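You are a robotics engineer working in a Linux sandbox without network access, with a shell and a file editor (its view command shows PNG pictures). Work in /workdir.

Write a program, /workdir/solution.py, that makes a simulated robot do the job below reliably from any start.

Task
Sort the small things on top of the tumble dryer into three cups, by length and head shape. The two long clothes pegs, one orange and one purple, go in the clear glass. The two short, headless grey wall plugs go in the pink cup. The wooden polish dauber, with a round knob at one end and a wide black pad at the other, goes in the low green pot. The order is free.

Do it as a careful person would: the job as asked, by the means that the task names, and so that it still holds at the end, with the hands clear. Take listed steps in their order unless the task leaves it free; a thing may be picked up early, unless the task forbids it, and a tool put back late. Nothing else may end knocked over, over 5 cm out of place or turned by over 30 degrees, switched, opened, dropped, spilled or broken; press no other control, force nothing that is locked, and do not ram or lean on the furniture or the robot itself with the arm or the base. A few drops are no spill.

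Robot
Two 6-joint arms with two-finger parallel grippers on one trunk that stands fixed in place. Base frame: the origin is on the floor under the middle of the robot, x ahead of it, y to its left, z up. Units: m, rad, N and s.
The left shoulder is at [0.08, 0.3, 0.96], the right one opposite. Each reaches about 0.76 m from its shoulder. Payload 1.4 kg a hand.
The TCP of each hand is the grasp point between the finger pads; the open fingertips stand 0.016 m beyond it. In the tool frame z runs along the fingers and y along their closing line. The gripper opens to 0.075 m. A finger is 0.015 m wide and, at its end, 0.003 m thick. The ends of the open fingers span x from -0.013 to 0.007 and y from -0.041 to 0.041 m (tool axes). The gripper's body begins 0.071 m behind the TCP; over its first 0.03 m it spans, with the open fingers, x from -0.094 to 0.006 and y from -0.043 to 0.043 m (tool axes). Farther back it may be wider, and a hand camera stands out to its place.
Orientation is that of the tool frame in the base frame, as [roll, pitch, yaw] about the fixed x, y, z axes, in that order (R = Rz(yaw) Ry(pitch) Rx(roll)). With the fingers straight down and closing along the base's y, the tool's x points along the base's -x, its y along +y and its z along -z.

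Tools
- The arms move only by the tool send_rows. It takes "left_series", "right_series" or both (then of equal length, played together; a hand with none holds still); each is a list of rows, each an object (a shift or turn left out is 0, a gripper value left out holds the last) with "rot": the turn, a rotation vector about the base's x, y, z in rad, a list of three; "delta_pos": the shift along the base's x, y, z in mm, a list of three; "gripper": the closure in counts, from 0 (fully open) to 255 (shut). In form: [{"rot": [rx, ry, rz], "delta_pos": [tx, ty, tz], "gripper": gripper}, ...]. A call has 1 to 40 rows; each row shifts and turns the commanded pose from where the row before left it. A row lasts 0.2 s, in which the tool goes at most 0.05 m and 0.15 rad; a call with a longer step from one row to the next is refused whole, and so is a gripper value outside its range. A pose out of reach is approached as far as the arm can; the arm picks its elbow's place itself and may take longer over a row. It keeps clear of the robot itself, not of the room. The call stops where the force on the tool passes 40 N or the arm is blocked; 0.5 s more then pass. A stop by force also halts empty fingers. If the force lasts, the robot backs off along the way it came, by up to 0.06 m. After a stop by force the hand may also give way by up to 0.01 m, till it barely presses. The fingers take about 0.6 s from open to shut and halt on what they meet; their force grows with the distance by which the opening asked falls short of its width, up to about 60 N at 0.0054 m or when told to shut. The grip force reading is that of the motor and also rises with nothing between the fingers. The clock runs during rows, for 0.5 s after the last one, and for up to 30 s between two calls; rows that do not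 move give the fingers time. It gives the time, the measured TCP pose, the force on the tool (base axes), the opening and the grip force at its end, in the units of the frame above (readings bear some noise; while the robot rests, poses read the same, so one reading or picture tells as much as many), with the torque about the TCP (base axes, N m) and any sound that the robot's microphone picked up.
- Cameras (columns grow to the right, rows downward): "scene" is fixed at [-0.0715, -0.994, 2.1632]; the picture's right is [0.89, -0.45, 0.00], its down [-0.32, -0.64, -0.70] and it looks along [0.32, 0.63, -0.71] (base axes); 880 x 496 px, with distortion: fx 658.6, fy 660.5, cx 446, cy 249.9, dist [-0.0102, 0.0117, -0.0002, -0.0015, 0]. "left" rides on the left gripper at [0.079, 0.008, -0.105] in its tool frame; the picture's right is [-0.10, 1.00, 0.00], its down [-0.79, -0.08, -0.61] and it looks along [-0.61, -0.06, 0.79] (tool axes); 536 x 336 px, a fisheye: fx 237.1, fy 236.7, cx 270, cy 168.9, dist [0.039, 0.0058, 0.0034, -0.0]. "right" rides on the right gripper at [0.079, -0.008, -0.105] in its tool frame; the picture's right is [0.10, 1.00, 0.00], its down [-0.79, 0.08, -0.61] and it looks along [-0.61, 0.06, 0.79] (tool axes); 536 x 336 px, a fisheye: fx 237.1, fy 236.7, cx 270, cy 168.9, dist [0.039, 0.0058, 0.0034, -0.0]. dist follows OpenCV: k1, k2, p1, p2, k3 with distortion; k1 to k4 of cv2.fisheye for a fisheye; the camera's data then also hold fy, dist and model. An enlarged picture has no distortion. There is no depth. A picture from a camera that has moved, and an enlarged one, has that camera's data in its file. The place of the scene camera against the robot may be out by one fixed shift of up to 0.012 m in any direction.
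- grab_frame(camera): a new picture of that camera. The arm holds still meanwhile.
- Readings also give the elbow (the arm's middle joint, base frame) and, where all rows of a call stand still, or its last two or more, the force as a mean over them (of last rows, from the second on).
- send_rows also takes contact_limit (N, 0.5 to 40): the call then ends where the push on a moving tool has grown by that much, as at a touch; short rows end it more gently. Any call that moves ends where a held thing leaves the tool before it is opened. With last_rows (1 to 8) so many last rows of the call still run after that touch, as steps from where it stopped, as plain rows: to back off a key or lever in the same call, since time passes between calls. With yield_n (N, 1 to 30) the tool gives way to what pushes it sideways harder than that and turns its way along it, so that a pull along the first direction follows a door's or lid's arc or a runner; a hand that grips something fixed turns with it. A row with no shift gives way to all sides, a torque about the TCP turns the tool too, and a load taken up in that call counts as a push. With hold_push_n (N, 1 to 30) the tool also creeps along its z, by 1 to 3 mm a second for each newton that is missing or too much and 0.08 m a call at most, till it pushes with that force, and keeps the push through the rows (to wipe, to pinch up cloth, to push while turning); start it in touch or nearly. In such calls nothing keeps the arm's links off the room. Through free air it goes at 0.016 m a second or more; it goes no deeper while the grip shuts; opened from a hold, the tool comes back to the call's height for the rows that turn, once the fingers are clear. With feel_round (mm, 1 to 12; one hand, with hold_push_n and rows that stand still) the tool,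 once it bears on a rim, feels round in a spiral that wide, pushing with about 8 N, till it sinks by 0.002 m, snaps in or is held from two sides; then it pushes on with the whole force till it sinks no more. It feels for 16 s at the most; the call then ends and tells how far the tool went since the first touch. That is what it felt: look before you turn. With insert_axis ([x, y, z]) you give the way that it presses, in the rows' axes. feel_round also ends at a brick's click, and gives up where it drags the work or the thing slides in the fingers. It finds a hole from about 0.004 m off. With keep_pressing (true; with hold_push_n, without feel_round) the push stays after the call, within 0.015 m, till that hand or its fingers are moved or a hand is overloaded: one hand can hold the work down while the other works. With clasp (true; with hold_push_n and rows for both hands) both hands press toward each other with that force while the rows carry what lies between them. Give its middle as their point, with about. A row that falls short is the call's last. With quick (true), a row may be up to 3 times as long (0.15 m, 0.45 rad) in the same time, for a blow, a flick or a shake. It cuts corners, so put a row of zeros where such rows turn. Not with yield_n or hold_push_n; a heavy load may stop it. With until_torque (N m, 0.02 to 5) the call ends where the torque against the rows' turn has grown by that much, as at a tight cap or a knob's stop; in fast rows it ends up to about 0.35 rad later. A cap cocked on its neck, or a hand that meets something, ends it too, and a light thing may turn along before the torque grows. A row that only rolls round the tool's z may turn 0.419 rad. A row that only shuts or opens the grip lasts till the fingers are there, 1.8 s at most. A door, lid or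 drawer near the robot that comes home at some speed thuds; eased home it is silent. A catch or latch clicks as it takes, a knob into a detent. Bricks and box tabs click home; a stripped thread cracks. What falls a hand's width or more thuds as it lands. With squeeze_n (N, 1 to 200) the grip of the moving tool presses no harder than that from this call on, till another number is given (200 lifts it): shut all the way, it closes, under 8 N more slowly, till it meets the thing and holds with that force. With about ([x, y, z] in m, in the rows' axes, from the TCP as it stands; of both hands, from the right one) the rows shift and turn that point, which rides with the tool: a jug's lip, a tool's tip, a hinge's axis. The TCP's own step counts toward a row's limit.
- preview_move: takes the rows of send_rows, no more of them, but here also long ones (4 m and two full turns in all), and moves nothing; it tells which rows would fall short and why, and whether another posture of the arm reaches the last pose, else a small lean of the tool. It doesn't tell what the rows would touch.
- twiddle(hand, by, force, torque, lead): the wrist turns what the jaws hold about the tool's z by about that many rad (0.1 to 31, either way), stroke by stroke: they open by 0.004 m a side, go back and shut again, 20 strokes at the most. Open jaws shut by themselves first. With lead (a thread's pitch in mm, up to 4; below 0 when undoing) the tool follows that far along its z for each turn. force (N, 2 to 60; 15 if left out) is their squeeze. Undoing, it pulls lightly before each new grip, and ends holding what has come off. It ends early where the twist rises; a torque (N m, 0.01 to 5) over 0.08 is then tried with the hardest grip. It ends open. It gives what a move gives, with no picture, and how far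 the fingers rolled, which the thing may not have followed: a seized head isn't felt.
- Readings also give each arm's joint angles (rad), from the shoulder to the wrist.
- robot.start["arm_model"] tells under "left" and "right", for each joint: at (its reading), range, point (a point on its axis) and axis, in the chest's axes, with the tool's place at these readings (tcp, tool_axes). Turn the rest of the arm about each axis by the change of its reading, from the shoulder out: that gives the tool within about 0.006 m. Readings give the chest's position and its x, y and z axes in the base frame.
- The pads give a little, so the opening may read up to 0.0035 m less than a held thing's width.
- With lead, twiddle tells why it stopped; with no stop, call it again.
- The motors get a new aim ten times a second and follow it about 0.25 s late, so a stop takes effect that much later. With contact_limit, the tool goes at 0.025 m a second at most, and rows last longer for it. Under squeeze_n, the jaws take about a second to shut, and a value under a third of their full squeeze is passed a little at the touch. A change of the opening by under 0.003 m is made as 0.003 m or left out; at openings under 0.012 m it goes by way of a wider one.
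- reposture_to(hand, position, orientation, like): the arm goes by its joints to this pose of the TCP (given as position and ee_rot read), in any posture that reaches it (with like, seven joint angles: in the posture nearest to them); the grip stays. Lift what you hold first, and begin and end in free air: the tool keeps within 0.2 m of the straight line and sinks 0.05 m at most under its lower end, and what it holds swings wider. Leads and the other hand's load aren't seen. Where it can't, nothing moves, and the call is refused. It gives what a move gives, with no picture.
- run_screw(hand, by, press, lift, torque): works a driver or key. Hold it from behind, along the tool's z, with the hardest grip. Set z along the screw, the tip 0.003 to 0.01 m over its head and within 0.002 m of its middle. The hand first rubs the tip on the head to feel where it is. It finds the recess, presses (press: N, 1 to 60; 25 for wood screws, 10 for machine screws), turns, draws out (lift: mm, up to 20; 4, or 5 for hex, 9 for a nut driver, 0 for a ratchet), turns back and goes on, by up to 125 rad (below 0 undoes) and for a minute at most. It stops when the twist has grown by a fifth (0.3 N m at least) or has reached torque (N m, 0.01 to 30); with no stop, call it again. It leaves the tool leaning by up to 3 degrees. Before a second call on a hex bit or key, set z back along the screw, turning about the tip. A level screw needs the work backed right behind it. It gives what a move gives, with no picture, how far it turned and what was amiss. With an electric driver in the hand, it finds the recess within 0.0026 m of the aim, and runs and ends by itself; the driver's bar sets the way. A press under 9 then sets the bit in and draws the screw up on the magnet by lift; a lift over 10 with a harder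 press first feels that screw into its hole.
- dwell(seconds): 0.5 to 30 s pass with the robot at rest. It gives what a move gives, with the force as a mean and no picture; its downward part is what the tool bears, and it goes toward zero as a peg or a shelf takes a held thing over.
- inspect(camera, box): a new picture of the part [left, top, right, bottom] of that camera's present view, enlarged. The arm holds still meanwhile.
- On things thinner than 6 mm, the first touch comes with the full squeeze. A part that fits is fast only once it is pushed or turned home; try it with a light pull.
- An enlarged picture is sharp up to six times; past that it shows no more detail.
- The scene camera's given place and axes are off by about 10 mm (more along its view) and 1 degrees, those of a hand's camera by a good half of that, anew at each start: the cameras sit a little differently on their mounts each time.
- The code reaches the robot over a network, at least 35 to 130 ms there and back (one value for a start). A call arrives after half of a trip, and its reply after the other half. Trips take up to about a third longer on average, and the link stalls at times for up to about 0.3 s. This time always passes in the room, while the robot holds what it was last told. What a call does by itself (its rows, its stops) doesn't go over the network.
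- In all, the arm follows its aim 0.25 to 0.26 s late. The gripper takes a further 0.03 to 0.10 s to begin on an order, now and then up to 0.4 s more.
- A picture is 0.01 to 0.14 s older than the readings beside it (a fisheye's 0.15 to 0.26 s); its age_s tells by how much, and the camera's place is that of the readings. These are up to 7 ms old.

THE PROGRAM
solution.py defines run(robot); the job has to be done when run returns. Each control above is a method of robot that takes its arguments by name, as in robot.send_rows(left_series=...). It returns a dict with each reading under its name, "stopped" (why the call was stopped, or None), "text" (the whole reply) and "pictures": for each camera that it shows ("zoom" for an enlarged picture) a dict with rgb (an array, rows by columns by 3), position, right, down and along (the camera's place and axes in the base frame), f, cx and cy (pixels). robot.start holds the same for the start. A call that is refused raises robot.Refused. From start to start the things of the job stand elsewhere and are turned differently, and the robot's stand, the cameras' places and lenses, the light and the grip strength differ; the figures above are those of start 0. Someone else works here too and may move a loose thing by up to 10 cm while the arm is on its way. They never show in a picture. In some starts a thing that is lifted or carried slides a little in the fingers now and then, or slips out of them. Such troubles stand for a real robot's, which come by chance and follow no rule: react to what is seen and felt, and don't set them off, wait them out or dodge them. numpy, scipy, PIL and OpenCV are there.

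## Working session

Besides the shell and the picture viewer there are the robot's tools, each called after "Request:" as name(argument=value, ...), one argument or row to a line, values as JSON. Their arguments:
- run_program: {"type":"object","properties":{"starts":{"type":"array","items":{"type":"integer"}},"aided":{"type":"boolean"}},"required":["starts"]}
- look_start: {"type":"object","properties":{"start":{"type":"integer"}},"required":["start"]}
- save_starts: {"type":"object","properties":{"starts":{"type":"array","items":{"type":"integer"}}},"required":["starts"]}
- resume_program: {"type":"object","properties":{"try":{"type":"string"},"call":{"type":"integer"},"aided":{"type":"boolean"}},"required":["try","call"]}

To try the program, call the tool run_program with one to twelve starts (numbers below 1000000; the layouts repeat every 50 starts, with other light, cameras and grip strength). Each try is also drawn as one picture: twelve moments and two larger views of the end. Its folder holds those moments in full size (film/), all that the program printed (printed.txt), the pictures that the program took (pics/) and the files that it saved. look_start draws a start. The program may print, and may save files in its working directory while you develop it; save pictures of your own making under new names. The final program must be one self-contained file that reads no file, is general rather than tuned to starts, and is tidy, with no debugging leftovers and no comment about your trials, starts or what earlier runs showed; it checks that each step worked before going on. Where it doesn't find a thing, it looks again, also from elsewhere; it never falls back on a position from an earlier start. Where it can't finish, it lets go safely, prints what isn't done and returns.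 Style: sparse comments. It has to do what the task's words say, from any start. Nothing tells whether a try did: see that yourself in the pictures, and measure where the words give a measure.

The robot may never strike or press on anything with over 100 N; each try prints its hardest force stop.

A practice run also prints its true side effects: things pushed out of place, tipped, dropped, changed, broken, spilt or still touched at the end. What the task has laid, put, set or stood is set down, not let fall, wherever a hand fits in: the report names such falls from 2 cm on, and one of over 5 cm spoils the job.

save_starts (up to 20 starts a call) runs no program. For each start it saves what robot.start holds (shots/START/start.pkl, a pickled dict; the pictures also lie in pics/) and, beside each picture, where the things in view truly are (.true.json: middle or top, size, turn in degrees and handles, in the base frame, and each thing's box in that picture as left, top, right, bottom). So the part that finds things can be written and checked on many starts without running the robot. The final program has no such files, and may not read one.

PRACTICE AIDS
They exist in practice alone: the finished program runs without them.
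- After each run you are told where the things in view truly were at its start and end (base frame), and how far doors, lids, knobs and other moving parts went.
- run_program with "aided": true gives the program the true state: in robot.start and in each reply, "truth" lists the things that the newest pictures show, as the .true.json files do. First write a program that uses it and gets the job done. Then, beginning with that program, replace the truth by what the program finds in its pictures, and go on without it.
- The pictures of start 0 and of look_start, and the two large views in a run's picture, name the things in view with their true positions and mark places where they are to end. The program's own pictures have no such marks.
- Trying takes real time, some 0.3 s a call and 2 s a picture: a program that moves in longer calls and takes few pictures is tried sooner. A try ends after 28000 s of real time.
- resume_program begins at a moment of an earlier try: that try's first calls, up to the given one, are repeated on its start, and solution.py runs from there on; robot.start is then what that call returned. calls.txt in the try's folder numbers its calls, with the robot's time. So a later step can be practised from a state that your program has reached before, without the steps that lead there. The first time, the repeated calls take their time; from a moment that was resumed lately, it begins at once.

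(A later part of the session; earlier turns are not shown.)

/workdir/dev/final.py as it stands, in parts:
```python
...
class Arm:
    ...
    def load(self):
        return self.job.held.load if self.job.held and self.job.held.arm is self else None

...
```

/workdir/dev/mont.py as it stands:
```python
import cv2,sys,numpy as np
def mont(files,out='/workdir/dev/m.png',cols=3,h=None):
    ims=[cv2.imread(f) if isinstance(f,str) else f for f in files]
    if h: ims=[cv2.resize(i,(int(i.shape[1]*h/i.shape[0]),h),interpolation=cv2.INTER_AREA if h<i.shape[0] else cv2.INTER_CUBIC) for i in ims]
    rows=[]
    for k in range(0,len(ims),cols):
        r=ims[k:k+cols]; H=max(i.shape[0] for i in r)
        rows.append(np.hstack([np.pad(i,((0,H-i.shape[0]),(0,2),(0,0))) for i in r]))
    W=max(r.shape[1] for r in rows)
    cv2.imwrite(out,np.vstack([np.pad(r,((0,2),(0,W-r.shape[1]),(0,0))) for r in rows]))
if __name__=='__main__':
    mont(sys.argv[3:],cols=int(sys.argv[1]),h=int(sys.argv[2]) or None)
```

```bash
cd /workdir; cat src/c_things.py; cat src/a_base.py
```

```text
# ---------------------------------------------------------------- the things and how they are found

# Cues whose edges count either way round, with the slope at which an edge begins to count.
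GREYS = {"grey": 0.04, "plain": 0.015, "dark line": 0.015}


def ring(z, radius, count=36):
    normals = np.exp(2j * np.pi * np.arange(count) / count)
    return z / 1000, radius * normals, normals, np.ones(count)


def lines(z, *parts):
    """Straight edges (from, to, weight) in mm, with what they bound on their left; a weight below 0 asks for no edge."""
    points, normals, weights = [], [], []
    for a, b, weight in parts:
        count = int(np.clip(abs(b - a) / 4, 2, 10))
        points += list(a + (b - a) * (np.arange(count) + 0.5) / count)
        normals += [-1j * (b - a) / abs(b - a)] * count
        weights += [weight] * count
    return z / 1000, np.array(points), np.array(normals), np.array(weights)


def outline(z, profile, closed=True):
    """The outline of a shape given by its half widths along its length."""
    corners = [complex(u, w) for u, w in profile[::-1]] + [complex(u, -w) for u, w in profile]
    return lines(z, *[(corners[k - 1], corners[k], 1) for k in range(0 if closed else 1, len(corners))])


def standing(profile, count=24):
    """Sections of a round thing, from its heights and radii in mm."""
    angles = np.arange(count) * 2 * np.pi / count
    return np.array([[(r * np.cos(a), r * np.sin(a), z) for a in angles] for z, r in profile]) / 1000


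def block(a, b, height):
    return np.array([grid([-a, a], [-b, b], [z]) for z in np.linspace(0, height, 5)]) / 1000


def lying(profile):
    return standing(profile, 12)[..., ::-1] + max(r for _, r in profile) / 1000 * UP


@dataclass(eq=False)
class Kind:
    cue: str
    layers: list            # outlines at one or more heights
    yaws: tuple             # range of turns to search
    solid: tuple            # half length, half width, radius round them, height
    least: float            # score of a true match
    shape: np.ndarray       # its sections
    hollow: tuple = None    # of a cup: inner radius below and above, height of the floor and of the rim
    grips: tuple = ()       # place along the thing, direction towards the camera
    widths: tuple = None    # wide and narrow opening; least and most while held
    hang: tuple = None      # best tilt from grasp to release, its tolerance and the cost at that
    dark: int = 0           # how many of the first sections lack the cue's colour


ROUND, ANY, FACING = (0, 0.1), (0, 2 * np.pi), (-0.34, 0.35)
PEG_SHAPE, PLUG_SHAPE = [(-36, 11), (36, 5.5)], [(u, 4) for u in (-18, -6, 6, 18)]
DAUBER_SHAPE = [(-42, 17), (-26, 18), (-18, 18), (-8, 8), (18, 8), (24, 11), (32, 13), (39, 11), (43, 6)]
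PEG = dict(layers=[outline(z, PEG_SHAPE) for z in (1, 11)], yaws=ANY, solid=(0.036, 0.01, 0, 0.011), least=0.4,
           shape=np.array([grid([u], [-w, w], [0, 11]) for u, w in np.linspace(*PEG_SHAPE, 8)]) / 1000,
           grips=((0.018, np.pi), (0.018, 0)), widths=(0.044, 0.027, 0.006, 0.024), hang=(1.0, 0.5, 1.5))
KINDS = {
    "powder box": Kind("label", [outline(1, [(-40, 86), (0, 86)], False)], FACING, (0.043, 0.086, 0, 0.23), 0.24, block(42, 85, 220)),
    "jug": Kind("green", [outline(16, [(-45, 70), (0, 70)], False)], FACING, (0.022, 0.052, 0.02, 0.27), 0.24,
                standing([(z, 39) for z in (0, 50, 100, 150)]) * [1, 1.8, 1]),
    "pink cup": Kind("pink", [ring(0, 28), ring(60, 33)], ROUND, (0, 0, 0.034, 0.06), 0.3,
                     standing([(0, 28), (60, 33)]), (0.027, 0.0315, 0.004, 0.06)),
    "green pot": Kind("green", [ring(0, 28), ring(35, 29.5)], ROUND, (0, 0, 0.03, 0.09), 0.29,
                      standing([(0, 28), (35, 29.5)]), (0.0265, 0.0275, 0.004, 0.035)),
    "glass": Kind("dark line", [ring(92, 36.5), ring(92, 39)], ROUND, (0, 0, 0.04, 0.092), 0.28,
                  standing([(91, 38), (92, 38)]), (0.032, 0.036, 0.012, 0.092)),
    "salt": Kind("grey", [outline(60, [(-48, 28), (48, 28)]), outline(1, [(-48, 29), (-8, 29)], False)], FACING,
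                 (0.05, 0.03, 0, 0.06), 0.22, block(50, 30, 60)),
    "dauber": Kind("warm", [ring(17, 18), ring(79, 12)], ROUND, (0, 0, 0.018, 0.085), 0.4, standing(DAUBER_SHAPE, 12) + 0.042 * UP,
                   grips=((0, 0),), widths=(0.058, 0.046, 0.018, 0.031), hang=(0, 0.6, 3.5), dark=1),
    "fallen dauber": Kind("warm", [outline(16, DAUBER_SHAPE[1:])], ANY, (0.042, 0.017, 0, 0.036), 0.42, lying(DAUBER_SHAPE),
                          grips=((0.031, np.pi), (0.031, 0)), widths=(0.056, 0.044, 0.013, 0.031), hang=(1.57, 0.6, 3.5), dark=1),
    "orange peg": Kind("warm", **PEG),
    "purple peg": Kind("purple", **PEG),
    "plug": Kind("plain", [lines(4, *[(-16 + w, 16 + w, 1) for w in (-3.5j, 0, 3.5j)], *[(u - 4j, u + 4j, 3) for u in (-18, 18)],
                                 *[(u + w, u + 10 + w, -1.5) for u in (-33, 23) for w in (-3.5j, 0, 3.5j)],
                                 *[(-12 + w, 12 + w, -1) for w in (-14j, 14j)])],
                 (0, np.pi), (0.018, 0.004, 0, 0.008), 0.28, lying(PLUG_SHAPE),
                 grips=((0.006, np.pi), (-0.006, 0)), widths=(0.034, 0.019, 0.003, 0.012), hang=(0.7, 1.2, 1.5)),
}
GOALS = {"dauber": "green pot", "orange peg": "glass", "purple peg": "glass", "plug": "pink cup"}


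@dataclass(eq=False)
class Thing:
    name: str
    kind: Kind
    pose: np.ndarray = None     # x, y and turn; None while its place is unknown
    seen: bool = False          # in the latest look round
    doubted: np.ndarray = None  # the pose that a close look has failed to confirm
    done: bool = False
    tries: int = 0

    def frame(self):
        return np.r_[self.pose[:2], TABLE], turn(2, self.pose[2])


@dataclass
class Match:
    pose: np.ndarray
    score: float
    share: float        # how much of the outline is in view


def edges(image, cue, scale):
    """The directions of an image's edges as complex numbers, short for faint ones; scale is in pixels a millimetre."""
    image = cv2.GaussianBlur(image, None, 0.8 if cue in GREYS else 1.2)
    if cue in ("plain", "dark line"):
        ground = cv2.medianBlur((45 * image + 0.5).astype(np.uint8), 2 * int(7 * scale + 0.5) + 1) / np.float32(45)
        image = np.minimum(image - cv2.GaussianBlur(ground, None, 0.7), 0 if cue == "dark line" else 9)
    slope = (cv2.Sobel(image, -1, 0, 1) + 1j * cv2.Sobel(image, -1, 1, 0)) / 8
    slope /= np.sqrt(slope.real ** 2 + slope.imag ** 2 + GREYS.get(cue, 0.1) ** 2)
    return slope * slope if cue in GREYS else -slope


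def blurred(field):
    return cv2.GaussianBlur(field.real, None, 1) + 1j * cv2.GaussianBlur(field.imag, None, 1)


def edge_field(views, cue, z, corner, size):
    """Direction of the edges that the views agree on at a level, in millimetre cells."""
    cells = np.asarray(size) // 8
    nodes = grid(*[corner[k] + (8 * np.arange(-1, cells[k] + 1) + 3.5) / 1000 for k in (0, 1)], [z]).reshape(*cells + 2, 3)

    def fine(a):
        return cv2.resize(a.astype(np.float32), None, fx=8, fy=8)[8:-8, 8:-8]

    total, seen = np.zeros(8 * cells, np.complex64), np.zeros(8 * cells, np.float32)
    for v in views:
        uv, reach = fine(v.project(nodes)), np.linalg.norm(nodes - v.at, axis=-1)
        sharpness = np.clip(v.focal[0] ** 2 * (v.at[2] - z - 0.01) / reach ** 3 / 1e6, 0, 1)
        weight = fine(sharpness) * cv2.erode(cv2.remap(v.free, uv, None, cv2.INTER_NEAREST), np.ones((5, 5)))
        field = edges(cv2.remap(v.cues[cue], uv, None, cv2.INTER_LINEAR), cue, 1)
        if cue == "plain":
            field *= cv2.remap(v.colourless, uv, None, cv2.INTER_NEAREST)
        total += weight * field
        seen += weight
    return blurred(total / (seen + 0.05))


def scores(kind, views, middle, span, yaws, step):
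    """Score of a kind's outlines for each turn and each place within span of middle, and these places."""
    order, count = 2 if kind.cue in GREYS else 1, np.full(2, 2 * int(span * 1000 / step) + 1)
    margin = int(max(np.abs(layer[1]).max() for layer in kind.layers)) + 4
    first = middle[:2] - (count - 1) / 2000 * step
    score = np.zeros((len(yaws), *count), np.float32)
    for z, points, normals, weights in kind.layers:
        field = edge_field(views, kind.cue, TABLE + z, first - margin / 1000, count * step + 2 * margin + 8)
        weights = (weights / weights[weights > 0].sum() / len(kind.layers)).astype(np.float32)
        for k, yaw in enumerate(yaws):
            for p, n, w in zip(points * np.exp(1j * yaw), normals * np.exp(1j * yaw), weights):
                i, j = margin + round(p.real), margin + round(p.imag)
                cut = field[i:i + count[0] * step:step, j:j + count[1] * step:step]
                score[k] += w * ((cut * np.complex64(n.conjugate() ** order)).real if w > 0 else np.abs(cut))
    return score, first + np.moveaxis(np.indices(count), 0, -1) * step / 1000


def silhouette(sections):
    """Pixels round a shape whose sections are given in pixels, and the outward directions there."""
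    corner = sections.min((0, 1)) - 2
    canvas = np.zeros((4 * (sections.max((0, 1)) - corner + 2)).astype(int)[::-1], np.uint8)
    for pair in zip(sections, sections[1:]):
        cv2.fillConvexPoly(canvas, cv2.convexHull((4 * (np.vstack(pair) - corner)).round().astype(np.int32)), 1)
    uv = max(cv2.findContours(canvas, cv2.RETR_EXTERNAL, cv2.CHAIN_APPROX_NONE)[0], key=len)[::8, 0] / 4 + corner
    outward = (np.roll(uv, -1, 0) - np.roll(uv, 1, 0)) @ [1, -1j]
    return uv, outward / (np.abs(outward) + 1e-9)


def fit(kind, views, pose, span, leeway=0.0):
    """The place within span at which the views best show a kind's silhouette; its height may be off by the leeway."""
    shape = placed(kind.shape[kind.dark:], np.r_[pose[:2], TABLE], turn(2, pose[2]))
    middle, across = shape.mean((0, 1)), np.linspace(-span, span, 17)
    shifts = grid(across, across, np.unique(np.linspace(-leeway, leeway, 13)))
    total, seen, whole = np.zeros(len(shifts)), np.zeros(len(shifts)), 1
    for v in views:
        centre, distance = v.project(middle), np.linalg.norm(middle - v.at)
        if distance > 0.05 and (np.abs(centre - v.middle) < v.middle + 40).all():
            uv, outward = silhouette(v.project(shape))
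            zoom = distance / np.linalg.norm(middle + shifts - v.at, axis=1)
            uv = (v.project(middle + shifts)[:, None] + zoom[:, None, None] * (uv - centre)).astype(np.float32)
            field = edges(v.cues[kind.cue], kind.cue, v.focal[0] / distance / 1000) * (v.colourless if kind.cue == "plain" else 1)
            field = cv2.remap((blurred(field) * v.free)[..., None].view(np.float32), uv, None, cv2.INTER_LINEAR) @ [1, 1j]
            total += (field @ outward.conjugate() ** (2 if kind.cue in GREYS else 1)).real
            seen += cv2.remap(v.free, uv, None, cv2.INTER_NEAREST).sum(1)
            whole += len(outward)
    score = total / np.maximum(seen + 10, 0.4 * seen.max())
    k = np.argmax(score - 1200 * np.sum(shifts ** 2, 1) * (leeway > 0))
    return Match(pose + shifts[k] * [1, 1, 0], score[k], seen[len(seen) // 2] / whole)


def refine(kind, views, pose):
    """The best match near a pose, by the outlines and the silhouette."""
    yaws = pose[2] + (np.zeros(1) if kind.yaws == ROUND else np.linspace(-0.2, 0.2, 11))
    score, places = scores(kind, views, pose, 0.005, yaws, 1)
    k, i, j = np.unravel_index(score.argmax(), score.shape)
    match = fit(kind, views, np.r_[places[i, j], yaws[k]], 0.03 if kind.yaws == FACING else 0.008)
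    match.score = (match.score + score[k, i, j]) / 2
    return match


def search(kind, views, middle, span, count=4):
    """The best matches within span of middle."""
    yaws = np.arange(*kind.yaws, 0.17)
    score, places = scores(kind, views, middle, span, yaws, 3)
    for _ in range(count):
        k, i, j = np.unravel_index(score.argmax(), score.shape)
        yield refine(kind, views, np.r_[places[i, j], yaws[k]])
        score[:, np.linalg.norm(places - places[i, j], axis=-1) < 0.02] = -1


def colour_inside(thing, cup, views):
    """How well the views agree that some spot in a cup has the thing's colour."""
    across = np.arange(-0.028, 0.03, 0.004)
    spots = grid(across, across, np.arange(0.02, 0.08, 0.004))
    spots = spots[np.hypot(spots[:, 0], spots[:, 1]) < cup.kind.hollow[0]] + cup.frame()[0]
    votes, seen = 0, 1
    for v in views:
        uv = v.project(spots)[None].astype(np.float32)
        free = cv2.remap(v.free, uv, None, cv2.INTER_NEAREST)
        votes, seen = votes + free * cv2.remap(v.cues[thing.kind.cue], uv, None, cv2.INTER_LINEAR), seen + free
    return np.max(votes / seen)


def find_top(views):
    """The middle of the dryer's top, from its front and side edges."""
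    field, width = edge_field(views, "grey", TABLE, (0.2, -0.48), (560, 960)).real, round(2000 * HALF_TOP)
    front = field[:260, 280:680].mean(1).argmax()
    across = -field[front + 20:].mean(0)
    return np.array([0.2 + front / 1000, -0.48 + (across[:-width] + across[width:]).argmax() / 1000]) + HALF_TOP
"""Sort the pegs, the wall plugs and the dauber on the dryer into their cups.

The hand cameras calibrate the arms and find each thing by its outline. Every grasp is planned
together with its release, and both are checked in a fresh picture just before they are made.
"""
import itertools
from dataclasses import dataclass, replace

import cv2
import numpy as np
from scipy import sparse
from scipy.spatial.transform import Rotation

SIGN = {"left": 1, "right": -1}
UP = np.array([0.0, 0.0, 1.0])
TABLE, HALF_TOP = 0.85, 0.299
SAFE = TABLE + 0.118
OPENING = 0.075


# ---------------------------------------------------------------- arm and hand

# Joints: yaw, shoulder, elbow, wrist pitch, wrist yaw, roll.
BASE, SHOULDER, UPPER, FORE, LINK, KINK = np.array([0.06, 0.3, 0.96]), 0.02, 0.264, 0.2523, 0.074, 0.24
WRIST = np.array([-0.0436, 0.0, -0.1665])
DOWN = np.diag([-1.0, 1.0, -1.0])
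LOW = np.array([-1.6, -1.45, 0.54, -1.49, -1.4, -2.01])
HIGH = np.array([1.6, 1.9, 2.95, 1.49, 1.4, 2.01])
BENT = 0.78     # with a straighter elbow the arm swings
FRICTION = np.radians([0.16, 0.68, 0.48, 0.38, 0.2, 0.25])
HOME = np.array([0.0, 0.465, 1.627, 1.047, 0.0, 0.0])
PARK = np.array([0.75, -0.05, 1.6, 1.2, 0.0, 0.0])
SURVEY = np.array([[-0.25, 0.19, 1.41, 1.35, -0.35, -0.1], [-0.09, 0.53, 1.21, 0.78, -0.43, -0.62],
                   [0.11, 0.38, 1.48, 0.97, -0.58, -1.68], [-0.51, 0.6, 1.11, 1.21, 0.55, 1.87],
                   [-0.74, 0.43, 1.32, 0.86, -0.23, 1.83]])
PARTS = np.array([[-0.2, 0.2], [0.0, 0.22], [0.08, 0.08], [-0.08, 0.05], [-0.22, 0.03]])
# Finger sections along the tool's z: z, x of the back edge, thickness.
FINGER = np.array([[16, -7, 2.5], [4, -15, 4.5], [-10, -27, 7.5], [-19, -35, 10.5],
                   [-40, -55, 18.5], [-49, -70, 22], [-55, -93, 25], [-70, -93, 26]]) / 1000
FRONT = 0.0065
TIP = np.array([FRONT, 0.0, 0.015])


def turn(axis, angle):
    angle = np.asarray(angle, float)
    i, j = (axis + 1) % 3, (axis + 2) % 3
    R = np.zeros(angle.shape + (3, 3))
    R[..., axis, axis] = 1
    R[..., i, i] = R[..., j, j] = np.cos(angle)
    R[..., j, i] = np.sin(angle)
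    R[..., i, j] = -np.sin(angle)
    return R


def spin(v):
    return Rotation.from_rotvec(v).as_matrix()


def unit(v):
    return v / (np.linalg.norm(v, axis=-1, keepdims=True) + 1e-12)


def grid(*axes):
    return np.stack(np.meshgrid(*axes, indexing="ij"), -1).reshape(-1, len(axes))


def placed(points, p, R):
    return points @ np.swapaxes(R, -1, -2) + p[..., None, :]


def aim(yaw, tilt, side=0.0, roll=0.0):
    return turn(2, yaw) @ turn(1, -np.asarray(tilt)) @ turn(0, side) @ DOWN @ turn(2, roll)


def forward(side, q):
    yaw, a, b, c, s, roll = np.moveaxis(q, -1, 0)
    tilt = np.pi - a - b - c
    r = SHOULDER + UPPER * np.sin(a) + FORE * np.sin(a + b - KINK) + LINK * np.sin(tilt)
    z = UPPER * np.cos(a) + FORE * np.cos(a + b - KINK) - LINK * np.cos(tilt)
    R = aim(yaw, tilt, s, roll)
    return BASE * [1, SIGN[side], 1] + np.stack([r * np.cos(yaw), r * np.sin(yaw), z], -1) - R @ WRIST, R


def inverse(side, p, R):
    w = p + R @ WRIST - BASE * [1, SIGN[side], 1]
    yaw = np.arctan2(w[..., 1], w[..., 0])
    A = turn(2, -yaw) @ R
    s = np.arcsin(np.clip(A[..., 1, 2], -1, 1))
    tilt = np.arctan2(A[..., 0, 2], -A[..., 2, 2])
    roll = np.arctan2(A[..., 1, 0], A[..., 1, 1])
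    r = np.hypot(w[..., 0], w[..., 1]) - SHOULDER - LINK * np.sin(tilt)
    z = w[..., 2] + LINK * np.cos(tilt)
    bend = np.arccos(np.clip((r * r + z * z - UPPER ** 2 - FORE ** 2) / (2 * UPPER * FORE), -1, 1))
    a = np.arctan2(r, z) - np.arctan2(FORE * np.sin(bend), UPPER + FORE * np.cos(bend))
    return np.stack([yaw, a, bend + KINK, np.pi - a - bend - KINK - tilt, s, roll], -1)


def pose_of(reply, side):
    return np.array(reply[side + "_position"]), Rotation.from_euler("xyz", reply[side + "_ee_rot"]).as_matrix()


def hand_pieces(width):
    """Convex pieces of the fingers and the gripper's body, as points on their edges."""
    pieces = [np.vstack([grid([back, FRONT], sign * (width / 2 + np.array([0, thick])), [z]) for z, back, thick in np.linspace(a, b, 3)])
              for sign in (1, -1) for a, b in zip(FINGER, FINGER[1:])]
    return pieces + [grid(np.linspace(-0.094, FRONT, 4), np.linspace(-0.044, 0.044, 5), [-0.063, -0.09]),
                     grid([-0.07, -0.014], [-0.03, 0, 0.03], [-0.12, -0.15])]


def hand_points(width):
    camera = grid([0.074, 0.1], [-0.012, 0.012], [-0.128, -0.102]), grid([0.02, 0.04, 0.06], [-0.008, 0.008], [-0.13, -0.114])
    return np.unique(np.vstack([*hand_pieces(width), *camera]), axis=0)
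```

```bash
cd /workdir; for r in 118 131; do echo == $r; grep -v '   line\|   grip' runs/012_start$r/log.txt | cut -c1-260; done
```

```text
== 118
STOCK @26 powder box [864 -14   7] | jug [848 200   7] | pink cup [675 264   0] | green pot [722 -86   0] | glass [ 594 -175    0] | salt [ 778 -190    2] | dauber [609 -45   0] | orange peg [495 -71 236] | purple peg [ 381 -230  209] | plug [386 149  78] | pl
CAL [650.   9.] [-0.3  0.1  0.  -0.5  0.8 -3.  -0.6  0.2  3.7] [ 0.   0.3  0.1  1.4  0.   2.3  0.6 -0.2  1.7]
STOCK @26 powder box [868 -12   5] | jug [848 197   7] | pink cup [677 265   0] | green pot [724 -86   0] | glass [ 596 -176    0] | salt [ 782 -190    2] | dauber [609 -45   0] | orange peg [495 -71 236] | purple peg [ 382 -230  209] | plug [387 149  78] | pl
PLAN @26 dauber right tilt 62 0 open 0.058 cost 2.1 rel 1.5 tilt 66 z 78 foot 4
   see @29 dauber score 0.65 share 0.29 shift [0. 0.] elbow 1.41
   see @31 dauber score 0.66 share 0.82 shift [3.5 1.8] elbow 1.56
TROUBLE test drop of the dauber
   inside dauber 0.43
STOCK @61 powder box [866 -12   5] | jug [843 203 -12] | pink cup [676 265   0] | green pot [727 -87   0] | glass [ 595 -174    0] | salt [ 780 -189    2] | dauber None | orange peg [495 -69 236] | purple peg [ 383 -229  209] | plug [388 149  76] | plug [503  
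   inside dauber 0.75
STOCK @83 powder box [866 -12   5] | jug [843 203 -12] | pink cup [676 265   0] | green pot [727 -87   0] | glass [ 595 -174    0] | salt [ 780 -189    2] | dauber None* | orange peg [495 -69 236] | purple peg [ 383 -229  209] | plug [388 149  76] | plug [503 
PLAN @83 orange peg right tilt 17 0.018 open 0.044 cost 0.4 None
   see @86 orange peg score 0.71 share 0.99 shift [0. 0.] elbow 0.77
   see @88 orange peg score 0.71 share 0.99 shift [1.7 1.8] elbow 1.20
TROUBLE stopped in row 8 (right hand): the held thing left the tool; the commanded pose is now the measured one
   inside dauber 0.46
STOCK @120 powder box [868 -16   5] | jug [844 204 -12] | pink cup [677 265   0] | green pot [728 -89   0] | glass [ 596 -176    0] | salt [ 781 -192    0] | dauber None* | orange peg [429 -77 263] | purple peg [ 383 -230  209] | plug [387 149  76] | plug [502
PLAN @120 purple peg right tilt -9 0.018 open 0.044 cost 0.8 None
   see @123 purple peg score 0.65 share 0.99 shift [-1.7  0. ] elbow 1.36
   see @125 purple peg score 0.62 share 0.99 shift [0.  1.8] elbow 1.59
   inside dauber 0.46
STOCK @161 powder box [864 -18   5] | jug [843 204 -12] | pink cup [677 265   0] | green pot [728 -89   0] | glass [ 596 -176    0] | salt [ 781 -192    0] | dauber None* | orange peg [429 -77 263] | purple peg [ 431 -218  278] | plug [387 149  80] | plug [503
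PLAN @161 plug left tilt -9 -0.006 open 0.034 cost 0.3 rel 2.3 tilt 49 z 50 foot 20
   see @165 plug score 0.52 share 0.98 shift [-1.7  1.8] elbow 1.27
   see @167 plug score 0.57 share 0.98 shift [3.5 0. ] elbow 1.57
TROUBLE test drop of the plug
   inside dauber 0.46
STOCK @196 powder box [868 -19   5] | jug [847 203 -12] | pink cup [676 265   0] | green pot [728 -89   0] | glass [ 598 -176    0] | salt [ 781 -192    0] | dauber None* | orange peg [429 -77 263] | purple peg [ 431 -218  280] | plug [530 167 125] | plug [502
PLAN @196 plug left tilt -9 0.006 open 0.034 cost 0.5 rel 2.3 tilt 49 z 50 foot 20
   see @200 plug score 0.55 share 0.97 shift [3.5 0. ] elbow 0.81
   see @202 plug score 0.53 share 0.98 shift [0.  1.8] elbow 1.15
TROUBLE test drop of the plug
   inside dauber 0.45
STOCK @231 powder box [868 -16   5] | jug [844 204 -12] | pink cup [677 265   0] | green pot [728 -89   0] | glass [ 597 -176    0] | salt [ 781 -192    0] | dauber None* | orange peg [429 -78 263] | purple peg [ 431 -218  280] | plug [530 168 132] | plug [548
PLAN @231 orange peg right tilt -26 0.018 open 0.044 cost 0.9 rel 1.6 tilt 40 z 79 foot 17
   see @234 orange peg score 0.69 share 0.99 shift [1.7 0. ] elbow 1.63
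   see @236 orange peg score 0.69 share 0.99 shift [1.7 0. ] elbow 1.89
TROUBLE test drop of the orange peg
   inside dauber 0.46
STOCK @266 powder box [868 -18   5] | jug [843 204 -12] | pink cup [677 265   0] | green pot [728 -89   0] | glass [ 597 -177    0] | salt [ 781 -192    0] | dauber None* | orange peg [475 -97  97] | purple peg [ 431 -218  278] | plug [529 168 132] | plug [547
PLAN @266 purple peg right tilt -17 0.018 open 0.044 cost 0.5 rel 1.7 tilt 40 z 79 foot 21
   see @269 purple peg score 0.66 share 0.99 shift [0. 0.] elbow 1.34
   see @271 purple peg score 0.68 share 0.99 shift [ 1.7 -1.8] elbow 1.65
TROUBLE test drop of the purple peg
   inside dauber 0.44
STOCK @301 powder box [864 -16   5] | jug [843 204 -12] | pink cup [677 265   0] | green pot [727 -89   0] | glass [ 597 -177    0] | salt [ 780 -192    0] | dauber None* | orange peg [475 -98  97] | purple peg [ 484 -207  297] | plug [529 168 132] | plug [547
PLAN @301 plug left tilt 17 -0.006 open 0.034 cost 0.3 rel 2.6 tilt 52 z 52 foot 26
   see @305 plug score 0.61 share 0.98 shift [3.5 3.5] elbow 0.76
   see @307 plug score 0.57 share 0.98 shift [3.5 3.5] elbow 0.98
   see @314 pink cup score 0.71 share 0.48 shift [0.  1.7] elbow 0.87
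   see @316 pink cup score 0.74 share 0.77 shift [0.  1.7] elbow 1.07
PLAN @321 plug left tilt 17 -0.006 open 0.034 cost 0.5 rel 2.2 tilt 52 z 52 foot 26
   see @325 plug score 0.59 share 0.98 shift [5.2 0. ] elbow 0.76
   see @327 plug score 0.60 share 0.98 shift [ 5.2 -1.8] elbow 0.84
   see @334 pink cup score 0.73 share 0.50 shift [0.  1.7] elbow 0.89
   see @336 pink cup score 0.74 share 0.76 shift [0.  1.7] elbow 1.08
PLAN @342 orange peg right tilt -9 0.018 open 0.044 cost 1.0 rel 2.1 tilt 46 z 81 foot 26
   see @347 orange peg score 0.57 share 0.99 shift [0. 0.] elbow 0.76
   see @349 orange peg score 0.45 share 0.99 shift [0.  3.5] elbow 0.92
   see @356 glass score 0.71 share 0.39 shift [0. 0.] elbow 1.13
   see @358 glass score 0.68 share 0.68 shift [0. 0.] elbow 1.20
PLAN @363 purple peg right tilt -17 0.018 open 0.044 cost 0.4 rel 1.3 tilt 40 z 79 foot 21
   see @366 purple peg score 0.53 share 0.99 shift [0. 0.] elbow 0.91
   see @368 purple peg score 0.45 share 0.99 shift [0. 0.] elbow 0.98
   see @375 glass score 0.70 share 0.43 shift [-1.8  1.8] elbow 0.86
   see @377 glass score 0.72 share 0.84 shift [1.8 3.5] elbow 0.97
   inside dauber 0.48
   inside orange peg 0.65
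   inside purple peg 0.82
STOCK @408 powder box [868 -19   5] | jug [844 204 -12] | pink cup [679 265   0] | green pot [728 -89   0] | glass [ 598 -176    0] | salt [ 780 -192    0] | dauber None* | orange peg None* | purple peg None* | plug None* | plug None*
== 131
STOCK @26 powder box [875  86  -5] | jug [850 292   0] | pink cup [631 251   0] | green pot [771 157   0] | glass [ 636 -156    0] | salt [786 -98   0] | dauber [702 127   0] | orange peg [475 -82 212] | purple peg [ 510 -204  175] | plug [439 181 156] | plug 
CAL [698.  59.] [-0.3  0.   0.2  1.3  1.1 -2.   0.1  0.4  1.4] [ 0.3  0.3 -0.   0.7 -0.7  0.  -0.1 -0.4  2.6]
STOCK @26 powder box [875  87  -5] | jug [854 293   2] | pink cup [632 251   0] | green pot [773 158   0] | glass [ 638 -155    0] | salt [788 -97   0] | dauber [702 127   0] | orange peg [475 -82 212] | purple peg [ 511 -204  178] | plug [440 181 156] | plug 
PLAN @26 dauber left tilt 62 0 open 0.058 cost 2.1 rel 2.1 tilt 69 z 79 foot 4
   see @30 dauber score 0.32 share 0.47 shift [1.8 0. ] elbow 0.94
TROUBLE the dauber is not seen in its place
STOCK @52 powder box [875  84  -5] | jug [854 293   2] | pink cup [632 251   0] | green pot [772 158   0] | glass [ 638 -155    0] | salt [ 787 -101    0] | dauber [702 127   0] | orange peg [474 -82 212] | purple peg [ 511 -204  178] | plug [440 181 156] | pl
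PLAN @52 orange peg right tilt 9 0.018 open 0.044 cost 0.2 None
   see @55 orange peg score 0.70 share 0.99 shift [1.7 0. ] elbow 0.74
   see @57 orange peg score 0.71 share 0.99 shift [3.5 1.8] elbow 1.10
STOCK @93 powder box [876  87  -5] | jug [854 293   2] | pink cup [632 252   0] | green pot [773 159   0] | glass [ 639 -156    0] | salt [ 788 -100    0] | dauber [702 128   0] | orange peg [477 -88 119] | purple peg [ 512 -204  178] | plug [440 182 156] | pl
PLAN @93 purple peg right tilt 34 0.018 open 0.044 cost 0.8 None
   see @96 purple peg score 0.59 share 0.85 shift [0. 0.] elbow 1.57
   see @98 purple peg score 0.54 share 0.99 shift [3.5 1.8] elbow 1.87
STOCK @132 powder box [876  86  -2] | jug [854 295   2] | pink cup [632 252   0] | green pot [773 158   0] | glass [ 639 -156    0] | salt [ 786 -101    0] | dauber [703 128   0] | orange peg [477 -89 119] | purple peg [473  38 160] | plug [440 181 156] | plug
PLAN @132 plug left tilt -9 -0.006 open 0.034 cost 0.2 rel 1.8 tilt 40 z 47 foot 16
   see @136 plug score 0.55 share 0.98 shift [1.7 1.8] elbow 0.94
   see @138 plug score 0.60 share 0.98 shift [1.7 1.8] elbow 0.90
TROUBLE test drop of the plug
STOCK @167 powder box [876  84  -2] | jug [847 295  -7] | pink cup [632 252   0] | green pot [773 159   0] | glass [ 639 -155    0] | salt [ 788 -101    0] | dauber [703 128   0] | orange peg [477 -88 119] | purple peg [473  38 160] | plug [566 158  39] | plug
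PLAN @167 plug left tilt 46 -0.006 open 0.034 cost 2.9 rel 3.3 tilt 37 z 45 foot 27
   see @171 plug score 0.56 share 0.63 shift [0. 0.] elbow 1.47
   see @173 plug score 0.37 share 0.97 shift [0. 0.] elbow 1.73
TROUBLE test drop of the plug
STOCK @202 powder box [878  86  -7] | jug [853 294   2] | pink cup [632 252   0] | green pot [773 158   0] | glass [ 639 -156    0] | salt [ 787 -101    0] | dauber [702 128   0] | orange peg [477 -88 119] | purple peg [473  38 160] | plug [566 158  39] | plug
PLAN @202 dauber left tilt 62 0 open 0.058 cost 2.1 rel 2.1 tilt 69 z 79 foot 4
   see @206 dauber score 0.30 share 0.46 shift [1.8 0. ] elbow 0.95
   see @208 dauber score 0.49 share 0.99 shift [ 3.5 -1.8] elbow 1.14
TROUBLE test drop of the dauber
   inside dauber 0.50
STOCK @238 powder box [862  87  12] | jug [853 295   2] | pink cup [632 252   0] | green pot [787 181   0] | glass [ 639 -156    0] | salt [ 786 -101    0] | dauber None | orange peg [477 -89 119] | purple peg [474  37 160] | plug [566 158  39] | plug [501 138
   inside dauber 0.20
STOCK @260 powder box [862  87  12] | jug [853 295   2] | pink cup [632 252   0] | green pot [787 181   0] | glass [ 639 -156    0] | salt [ 786 -101    0] | dauber None | orange peg [477 -89 119] | purple peg [474  37 160] | plug [566 158  39] | plug [501 138
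   inside dauber 0.29
STOCK @282 powder box [862  87  12] | jug [853 295   2] | pink cup [632 252   0] | green pot [787 181   0] | glass [ 639 -156    0] | salt [ 786 -101    0] | dauber None | orange peg [477 -89 119] | purple peg [474  37 160] | plug [566 158  39] | plug [501 138
PLAN @282 orange peg right tilt -9 0.018 open 0.044 cost 0.4 rel 2.2 tilt 52 z 84 foot 27
   see @285 orange peg score 0.70 share 0.99 shift [0.  1.8] elbow 0.82
   see @287 orange peg score 0.68 share 0.99 shift [0. 0.] elbow 0.99
TROUBLE test drop of the orange peg
   inside dauber 0.50
STOCK @319 powder box [889  78 -12] | jug [853 294   0] | pink cup [632 252   0] | green pot [786 181   0] | glass [ 638 -156    0] | salt [786 -97   0] | dauber None | orange peg [ 519 -114   58] | purple peg [473  38 160] | plug [501 139  32] | plug [566 158
   inside dauber 0.43
STOCK @341 powder box [889  78 -12] | jug [853 294   0] | pink cup [632 252   0] | green pot [786 181   0] | glass [ 638 -156    0] | salt [786 -97   0] | dauber None | orange peg [ 519 -114   58] | purple peg [473  38 160] | plug [501 139  32] | plug [566 158
   inside dauber 0.20
STOCK @363 powder box [889  78 -12] | jug [853 294   0] | pink cup [632 252   0] | green pot [786 181   0] | glass [ 638 -156    0] | salt [786 -97   0] | dauber None | orange peg [ 519 -114   58] | purple peg [473  38 160] | plug [501 139  32] | plug [566 158
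PLAN @363 purple peg right tilt -17 0.018 open 0.044 cost 0.7 rel 2.2 tilt 49 z 82 foot 23
   see @366 purple peg score 0.65 share 0.99 shift [ 1.7 -1.8] elbow 0.79
   see @368 purple peg score 0.63 share 0.99 shift [ 1.7 -1.8] elbow 0.99
TROUBLE test drop of the purple peg
   inside dauber 0.50
STOCK @398 powder box [891  78 -14] | jug [853 294   0] | pink cup [632 252   0] | green pot [786 181   0] | glass [ 639 -156    0] | salt [ 788 -100    0] | dauber None | orange peg [ 519 -114   58] | purple peg [695  48 231] | plug [501 139  32] | plug [566 
   inside dauber 0.30
STOCK @420 powder box [891  78 -14] | jug [853 294   0] | pink cup [632 252   0] | green pot [786 181   0] | glass [ 639 -156    0] | salt [ 788 -100    0] | dauber None | orange peg [ 519 -114   58] | purple peg [695  48 231] | plug [501 139  32] | plug [566 
   inside dauber 0.28
STOCK @442 powder box [891  78 -14] | jug [853 294   0] | pink cup [632 252   0] | green pot [786 181   0] | glass [ 639 -156    0] | salt [ 788 -100    0] | dauber None | orange peg [ 519 -114   58] | purple peg [695  48 231] | plug [501 139  32] | plug [566 
PLAN @442 plug left tilt 9 0.006 open 0.034 cost 0.2 rel 2.2 tilt 37 z 45 foot 20
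   see @446 plug score 0.50 share 0.98 shift [0. 0.] elbow 0.77
   see @448 plug score 0.45 share 0.98 shift [0. 0.] elbow 0.93
   see @455 pink cup score 0.71 share 0.69 shift [-1.8  3.5] elbow 0.76
   see @457 pink cup score 0.78 share 0.92 shift [1.8 1.7] elbow 0.95
PLAN @463 plug left tilt -17 -0.006 open 0.034 cost 1.1 rel 1.3 tilt 40 z 47 foot 14
   see @467 plug score 0.46 share 0.97 shift [0. 0.] elbow 0.76
   see @469 plug score 0.60 share 0.98 shift [-1.8  1.8] elbow 0.97
   see @476 pink cup score 0.71 share 0.70 shift [1.8 1.7] elbow 0.84
   see @478 pink cup score 0.76 share 0.93 shift [1.8 1.7] elbow 1.01
PLAN @483 orange peg right tilt 17 0.018 open 0.044 cost 0.7 rel 3.8 tilt 69 z 92 foot 42
   see @488 orange peg score 0.64 share 0.61 shift [0. 0.] elbow 0.75
   see @490 orange peg score 0.41 share 0.99 shift [0. 0.] elbow 0.85
   see @499 glass score 0.51 share 0.47 shift [0. 0.] elbow 1.50
   see @501 glass score 0.57 share 0.99 shift [0. 0.] elbow 1.57
PLAN @507 purple peg left tilt 49 0.018 open 0.044 cost 23.5 None
   see @512 purple peg score 0.36 share 0.25 shift [-3.5  0. ] elbow 0.62
   see @514 purple peg score 0.43 share 0.99 shift [ 0.  -3.5] elbow 0.66
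   inside dauber 0.50
   inside orange peg 0.89
STOCK @550 powder box [865  72  12] | jug [853 294   0] | pink cup [633 252   0] | green pot [786 181   0] | glass [ 639 -156    0] | salt [788 -97   0] | dauber None | orange peg None* | purple peg [476 -22 297] | plug None* | plug None*
   inside dauber 0.38
   inside orange peg 0.83
STOCK @572 powder box [865  72  12] | jug [853 294   0] | pink cup [633 252   0] | green pot [786 181   0] | glass [ 639 -156    0] | salt [788 -97   0] | dauber None | orange peg None* | purple peg [476 -22 297] | plug None* | plug None*
   inside dauber 0.60
   inside orange peg 0.88
STOCK @594 powder box [865  72  12] | jug [853 294   0] | pink cup [633 252   0] | green pot [786 181   0] | glass [ 639 -156    0] | salt [788 -97   0] | dauber None* | orange peg None* | purple peg [476 -22 297] | plug None* | plug None*
PLAN @594 purple peg right tilt -9 0.018 open 0.044 cost 1.0 rel 1.8 tilt 52 z 84 foot 27
   see @597 purple peg score 0.53 share 0.99 shift [0.  1.8] elbow 0.78
   see @599 purple peg score 0.52 share 0.99 shift [0.  1.8] elbow 0.94
   see @608 glass score 0.71 share 0.48 shift [-1.8 -1.8] elbow 0.94
   see @610 glass score 0.68 share 0.82 shift [0. 0.] elbow 1.06
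   inside dauber 0.50
   inside orange peg 0.74
   inside purple peg 0.86
STOCK @641 powder box [890  78 -12] | jug [853 294   0] | pink cup [632 252   0] | green pot [786 181   0] | glass [ 643 -155    0] | salt [ 787 -101    0] | dauber None* | orange peg None* | purple peg None* | plug None* | plug None*
```

```bash
cd /workdir; cat dev/pk.py; ls runs/012_start118; ls runs/012_start118/film; for r in 130 110 2; do echo == $r; grep -v '   line\|   grip' runs/012_start$r/log.txt | grep -n 'dauber' | cut -c1-200 | head -24; done
```

```text
"""Montage of recorded hand pictures: RUN:call,call[:zoom] ..."""
import pickle,sys,numpy as np,cv2
from mont import mont
ims=[]
for a in sys.argv[1:]:
    run,ii,*z=a.split(':'); st,calls=pickle.load(open(f'/workdir/runs/{run}/calls.pkl','rb'))
    for i in map(int,ii.split(',')):
        n,k,o=calls[i-1]; side=k.get('camera') or ('left' if 'left_series' in k else 'right'); img=o['pictures'][side]['rgb'][...,::-1].copy()
        if z: img=cv2.resize(img[100:268,136:404],None,fx=2,fy=2,interpolation=cv2.INTER_CUBIC)
        cv2.putText(img,'%s @%d'%(run[4:],i),(5,15),0,.5,(0,255,255)); ims.append(img)
mont(ims,cols=3)
calls.pkl
calls.txt
film
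film.png
log.txt
pics
printed.txt
solution.py
00_0s.png
01_25s.png
02_76s.png
03_102s.png
04_132s.png
05_181s.png
06_260s.png
07_328s.png
08_414s.png
09_515s.png
10_709s.png
11_815s.png
== 130
1:STOCK @26 powder box [922 -18   5] | jug [902 200 -10] | pink cup [760 118   0] | green pot [758 -54   0] | glass [ 702 -213    0] | salt [ 835 -192    0] | dauber [683  22   0] | orange peg [486 -5
3:STOCK @26 powder box [926 -18   5] | jug [908 198   7] | pink cup [765 116   0] | green pot [764 -50   0] | glass [ 707 -215    0] | salt [ 840 -192    0] | dauber [684  21   0] | orange peg [486 -5
4:PLAN @26 dauber right tilt 69 0 open 0.058 cost 2.2 rel 5.2 tilt 80 z 90 foot 17
5:   see @29 dauber score 0.50 share 0.16 shift [1.8 0. ] elbow 0.77
6:   see @31 dauber score 0.74 share 0.99 shift [3.5 0. ] elbow 0.95
7:TROUBLE test drop of the dauber
8:   inside dauber 0.49
9:STOCK @62 powder box [924 -11   5] | jug [909 198   7] | pink cup [764 116   0] | green pot [764 -49   0] | glass [ 708 -215    0] | salt [ 840 -192    0] | dauber None | orange peg [486 -55 287] | 
10:   inside dauber 0.75
11:STOCK @84 powder box [924 -11   5] | jug [909 198   7] | pink cup [764 116   0] | green pot [764 -49   0] | glass [ 708 -215    0] | salt [ 840 -192    0] | dauber None* | orange peg [486 -55 287] 
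16:   inside dauber 0.34
17:STOCK @121 powder box [926 -11   5] | jug [909 200   7] | pink cup [764 117   0] | green pot [764 -50   0] | glass [ 707 -215    0] | salt [ 839 -194    0] | dauber None* | orange peg [ 624 -119   
22:   inside dauber 0.35
23:STOCK @150 powder box [926 -18   5] | jug [906 199  12] | pink cup [764 117   0] | green pot [764 -50   0] | glass [ 706 -215    0] | salt [ 839 -194    0] | dauber None* | orange peg [ 624 -119   
28:   inside dauber 0.33
29:STOCK @185 powder box [923 -11   5] | jug [908 199   7] | pink cup [764 117   0] | green pot [764 -50   0] | glass [ 707 -215    0] | salt [ 839 -194    0] | dauber None* | orange peg [ 625 -119   
34:   inside dauber 0.35
35:STOCK @220 powder box [926 -12   5] | jug [909 200   7] | pink cup [764 117   0] | green pot [764 -50   0] | glass [ 708 -215    0] | salt [ 842 -194    0] | dauber None* | orange peg [ 625 -119   
42:   inside dauber 0.37
43:STOCK @265 powder box [926 -14   5] | jug [908 199   7] | pink cup [764 117   0] | green pot [764 -50   0] | glass [ 707 -216    0] | salt [ 842 -195    0] | dauber None* | orange peg [ 476 -145   
48:   inside dauber 0.35
49:STOCK @301 powder box [923 -12   5] | jug [910 199  12] | pink cup [764 117   0] | green pot [764 -50   0] | glass [ 707 -215    0] | salt [ 840 -194    0] | dauber None* | orange peg [ 477 -145   
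70:   inside dauber 0.34
73:STOCK @414 powder box [926 -11   5] | jug [908 199   7] | pink cup [764 117   0] | green pot [763 -50   0] | glass [ 707 -215    0] | salt [ 842 -193    0] | dauber None* | orange peg None* | purpl
== 110
1:STOCK @26 powder box [865  38   3] | jug [849 243  -5] | pink cup [736 253   0] | green pot [761  32   0] | glass [653 -46   0] | salt [ 784 -150    0] | dauber [649  80   0] | orange peg [455  14 1
3:STOCK @26 powder box [868  36   5] | jug [854 243  -2] | pink cup [740 254   0] | green pot [765  29   0] | glass [658 -42   0] | salt [ 785 -150    2] | dauber [651  79   0] | orange peg [456  13 1
4:PLAN @26 dauber left tilt 55 0 open 0.058 cost 2.0 rel 5.0 tilt 77 z 91 foot 18
5:   see @30 dauber score 0.68 share 0.69 shift [ 3.5 -1.8] elbow 0.98
6:   see @32 dauber score 0.58 share 0.99 shift [-1.8  0. ] elbow 1.09
7:TROUBLE test drop of the dauber
8:   inside dauber 0.86
9:STOCK @63 powder box [871  34   5] | jug [852 242  -5] | pink cup [741 254   0] | green pot [801  18   0] | glass [660 -41   0] | salt [ 790 -150    2] | dauber None* | orange peg [456  12 146] | pu
14:   inside dauber 0.86
15:STOCK @99 powder box [871  34   5] | jug [852 242  -5] | pink cup [741 254   0] | green pot [801  18   0] | glass [660 -41   0] | salt [ 790 -150    2] | dauber None* | orange peg [552  88  61] | p
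20:   inside dauber 0.86
21:STOCK @136 powder box [871  35   5] | jug [854 243  -5] | pink cup [741 255   0] | green pot [801  18   0] | glass [660 -41   0] | salt [ 786 -151    2] | dauber None* | orange peg [552  88  61] | 
26:   inside dauber 0.86
27:STOCK @173 powder box [871  34   5] | jug [852 242  -5] | pink cup [741 254   0] | green pot [802  18   0] | glass [661 -42   0] | salt [ 790 -151    2] | dauber None* | orange peg [552  88  61] | 
32:   inside dauber 0.86
33:STOCK @208 powder box [871  34   5] | jug [856 243  -2] | pink cup [741 255   0] | green pot [801  18   0] | glass [660 -42   0] | salt [ 786 -151    2] | dauber None* | orange peg [552  88  61] | 
43:   inside dauber 0.86
45:STOCK @262 powder box [873  34   5] | jug [851 243  -7] | pink cup [742 255   0] | green pot [801  18   0] | glass [661 -43   0] | salt [ 790 -151    0] | dauber None* | orange peg None* | purple p
62:   inside dauber 0.86
64:STOCK @352 powder box [871  35   5] | jug [854 243  -2] | pink cup [743 254   0] | green pot [802  18   0] | glass [660 -42   0] | salt [ 790 -151    0] | dauber None* | orange peg None* | purple p
70:   inside dauber 0.86
73:STOCK @396 powder box [871  34   5] | jug [854 243  -5] | pink cup [743 254   0] | green pot [801  18   0] | glass [664 -41   0] | salt [ 788 -151    2] | dauber None* | orange peg None* | purple p
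== 2
1:STOCK @26 powder box [826 -75   5] | jug [806 133   0] | pink cup [623 146   0] | green pot [643  -9   0] | glass [ 620 -183    0] | salt [ 736 -252    2] | dauber [ 529 -113    0] | orange peg [ 38
3:STOCK @26 powder box [829 -75   5] | jug [811 133  -5] | pink cup [624 147   0] | green pot [644  -9   0] | glass [ 622 -184    0] | salt [ 741 -256    2] | dauber [ 529 -113    0] | orange peg [ 38
4:PLAN @26 dauber left tilt 48 0 open 0.058 cost 1.8 rel 1.0 tilt 54 z 80 foot 4
5:   see @30 dauber score 0.73 share 0.72 shift [0. 0.] elbow 0.92
6:   see @32 dauber score 0.75 share 0.99 shift [1.8 0. ] elbow 1.07
7:TROUBLE test drop of the dauber
8:STOCK @61 powder box [827 -75   5] | jug [806 131   2] | pink cup [623 146   0] | green pot [642  -9   0] | glass [ 622 -184    0] | salt [ 740 -256    2] | dauber [ 682 -117  326] | orange peg [ 38
13:STOCK @96 powder box [827 -76   5] | jug [803 130   0] | pink cup [623 145   0] | green pot [642 -10   0] | glass [ 621 -184    0] | salt [ 740 -257    2] | dauber [ 681 -117  326] | orange peg [ 5
18:STOCK @131 powder box [827 -77   5] | jug [803 131   2] | pink cup [623 145   0] | green pot [642 -10   0] | glass [ 621 -185    0] | salt [ 740 -257    2] | dauber [ 681 -117  326] | orange peg [ 
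23:STOCK @166 powder box [827 -77   5] | jug [803 131   0] | pink cup [623 145   0] | green pot [642 -10   0] | glass [ 622 -185    0] | salt [ 740 -257    2] | dauber [ 681 -117  324] | orange peg [ 
28:STOCK @201 powder box [828 -77   5] | jug [806 131   0] | pink cup [623 145   0] | green pot [642 -10   0] | glass [ 622 -185    0] | salt [ 740 -257    2] | dauber [ 681 -117  324] | orange peg [ 
29:TROUBLE no way is found to take the dauber to the green pot
30:STOCK @223 powder box [828 -77   5] | jug [806 131   0] | pink cup [623 145   0] | green pot [642 -11   0] | glass [ 622 -185    0] | salt [ 740 -257    2] | dauber [ 681 -117  324] | orange peg [ 
51:TROUBLE no way is found to take the dauber to the green pot
54:STOCK @331 powder box [827 -77   5] | jug [803 130   0] | pink cup [623 145   0] | green pot [642 -10   0] | glass [ 621 -185    0] | salt [ 740 -257    2] | dauber [ 681 -117  324] | orange peg No
55:TROUBLE no way is found to take the dauber to the green pot
58:STOCK @353 powder box [828 -76   5] | jug [808 131  -5] | pink cup [623 145   0] | green pot [642 -10   0] | glass [ 621 -185    0] | salt [ 740 -257    2] | dauber [ 681 -117  326] | orange peg No
59:TROUBLE no way is found to take the dauber to the green pot
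62:STOCK @375 powder box [828 -77   5] | jug [806 131   0] | pink cup [623 145   0] | green pot [642 -10   0] | glass [ 621 -185    0] | salt [ 740 -257    2] | dauber [ 682 -118  324] | orange peg No
63:TROUBLE no way is found to take the dauber to the green pot
66:STOCK @397 powder box [828 -77   5] | jug [803 131   2] | pink cup [623 145   0] | green pot [642 -10   0] | glass [ 621 -185    0] | salt [ 741 -257    2] | dauber [ 681 -117  326] | orange peg No
```

```bash
cd /workdir/dev; export OMP_NUM_THREADS=1 OPENBLAS_NUM_THREADS=1; python - <<'E'
import pickle
st,calls=pickle.load(open('/workdir/runs/012_start118/calls.pkl','rb'))
print([i+1 for i,(n,k,o) in enumerate(calls[:130]) if n=='grab_frame'])
E
cat mont.py; cat /workdir/runs/012_start118/printed.txt | head -40
```

```text
[6, 8, 10, 12, 14, 18, 20, 22, 24, 26, 29, 31, 42, 44, 46, 48, 50, 53, 55, 57, 59, 61, 64, 66, 68, 70, 72, 75, 77, 79, 81, 83, 86, 88, 101, 103, 105, 107, 109, 112, 114, 116, 118, 120, 123, 125]
import cv2,sys,numpy as np
def mont(files,out='/workdir/dev/m.png',cols=3,h=None):
    ims=[cv2.imread(f) if isinstance(f,str) else f for f in files]
    if h: ims=[cv2.resize(i,(int(i.shape[1]*h/i.shape[0]),h),interpolation=cv2.INTER_AREA if h<i.shape[0] else cv2.INTER_CUBIC) for i in ims]
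    rows=[]
    for k in range(0,len(ims),cols):
        r=ims[k:k+cols]; H=max(i.shape[0] for i in r)
        rows.append(np.hstack([np.pad(i,((0,H-i.shape[0]),(0,2),(0,0))) for i in r]))
    W=max(r.shape[1] for r in rows)
    cv2.imwrite(out,np.vstack([np.pad(r,((0,2),(0,W-r.shape[1]),(0,0))) for r in rows]))
if __name__=='__main__':
    mont(sys.argv[3:],cols=int(sys.argv[1]),h=int(sys.argv[2]) or None)
Looking again: test drop of the dauber
Looking again: stopped in row 8 (right hand): the held thing left the tool; the commanded pose is now the measured one
Looking again: test drop of the plug
Looking again: test drop of the plug
Looking again: test drop of the orange peg
Looking again: test drop of the purple peg
```

```bash
cd /workdir/dev; export OMP_NUM_THREADS=1 OPENBLAS_NUM_THREADS=1; python pk.py 012_start118:42,44,46,48,50,53,55,57,59
```

```text
(no output)
```

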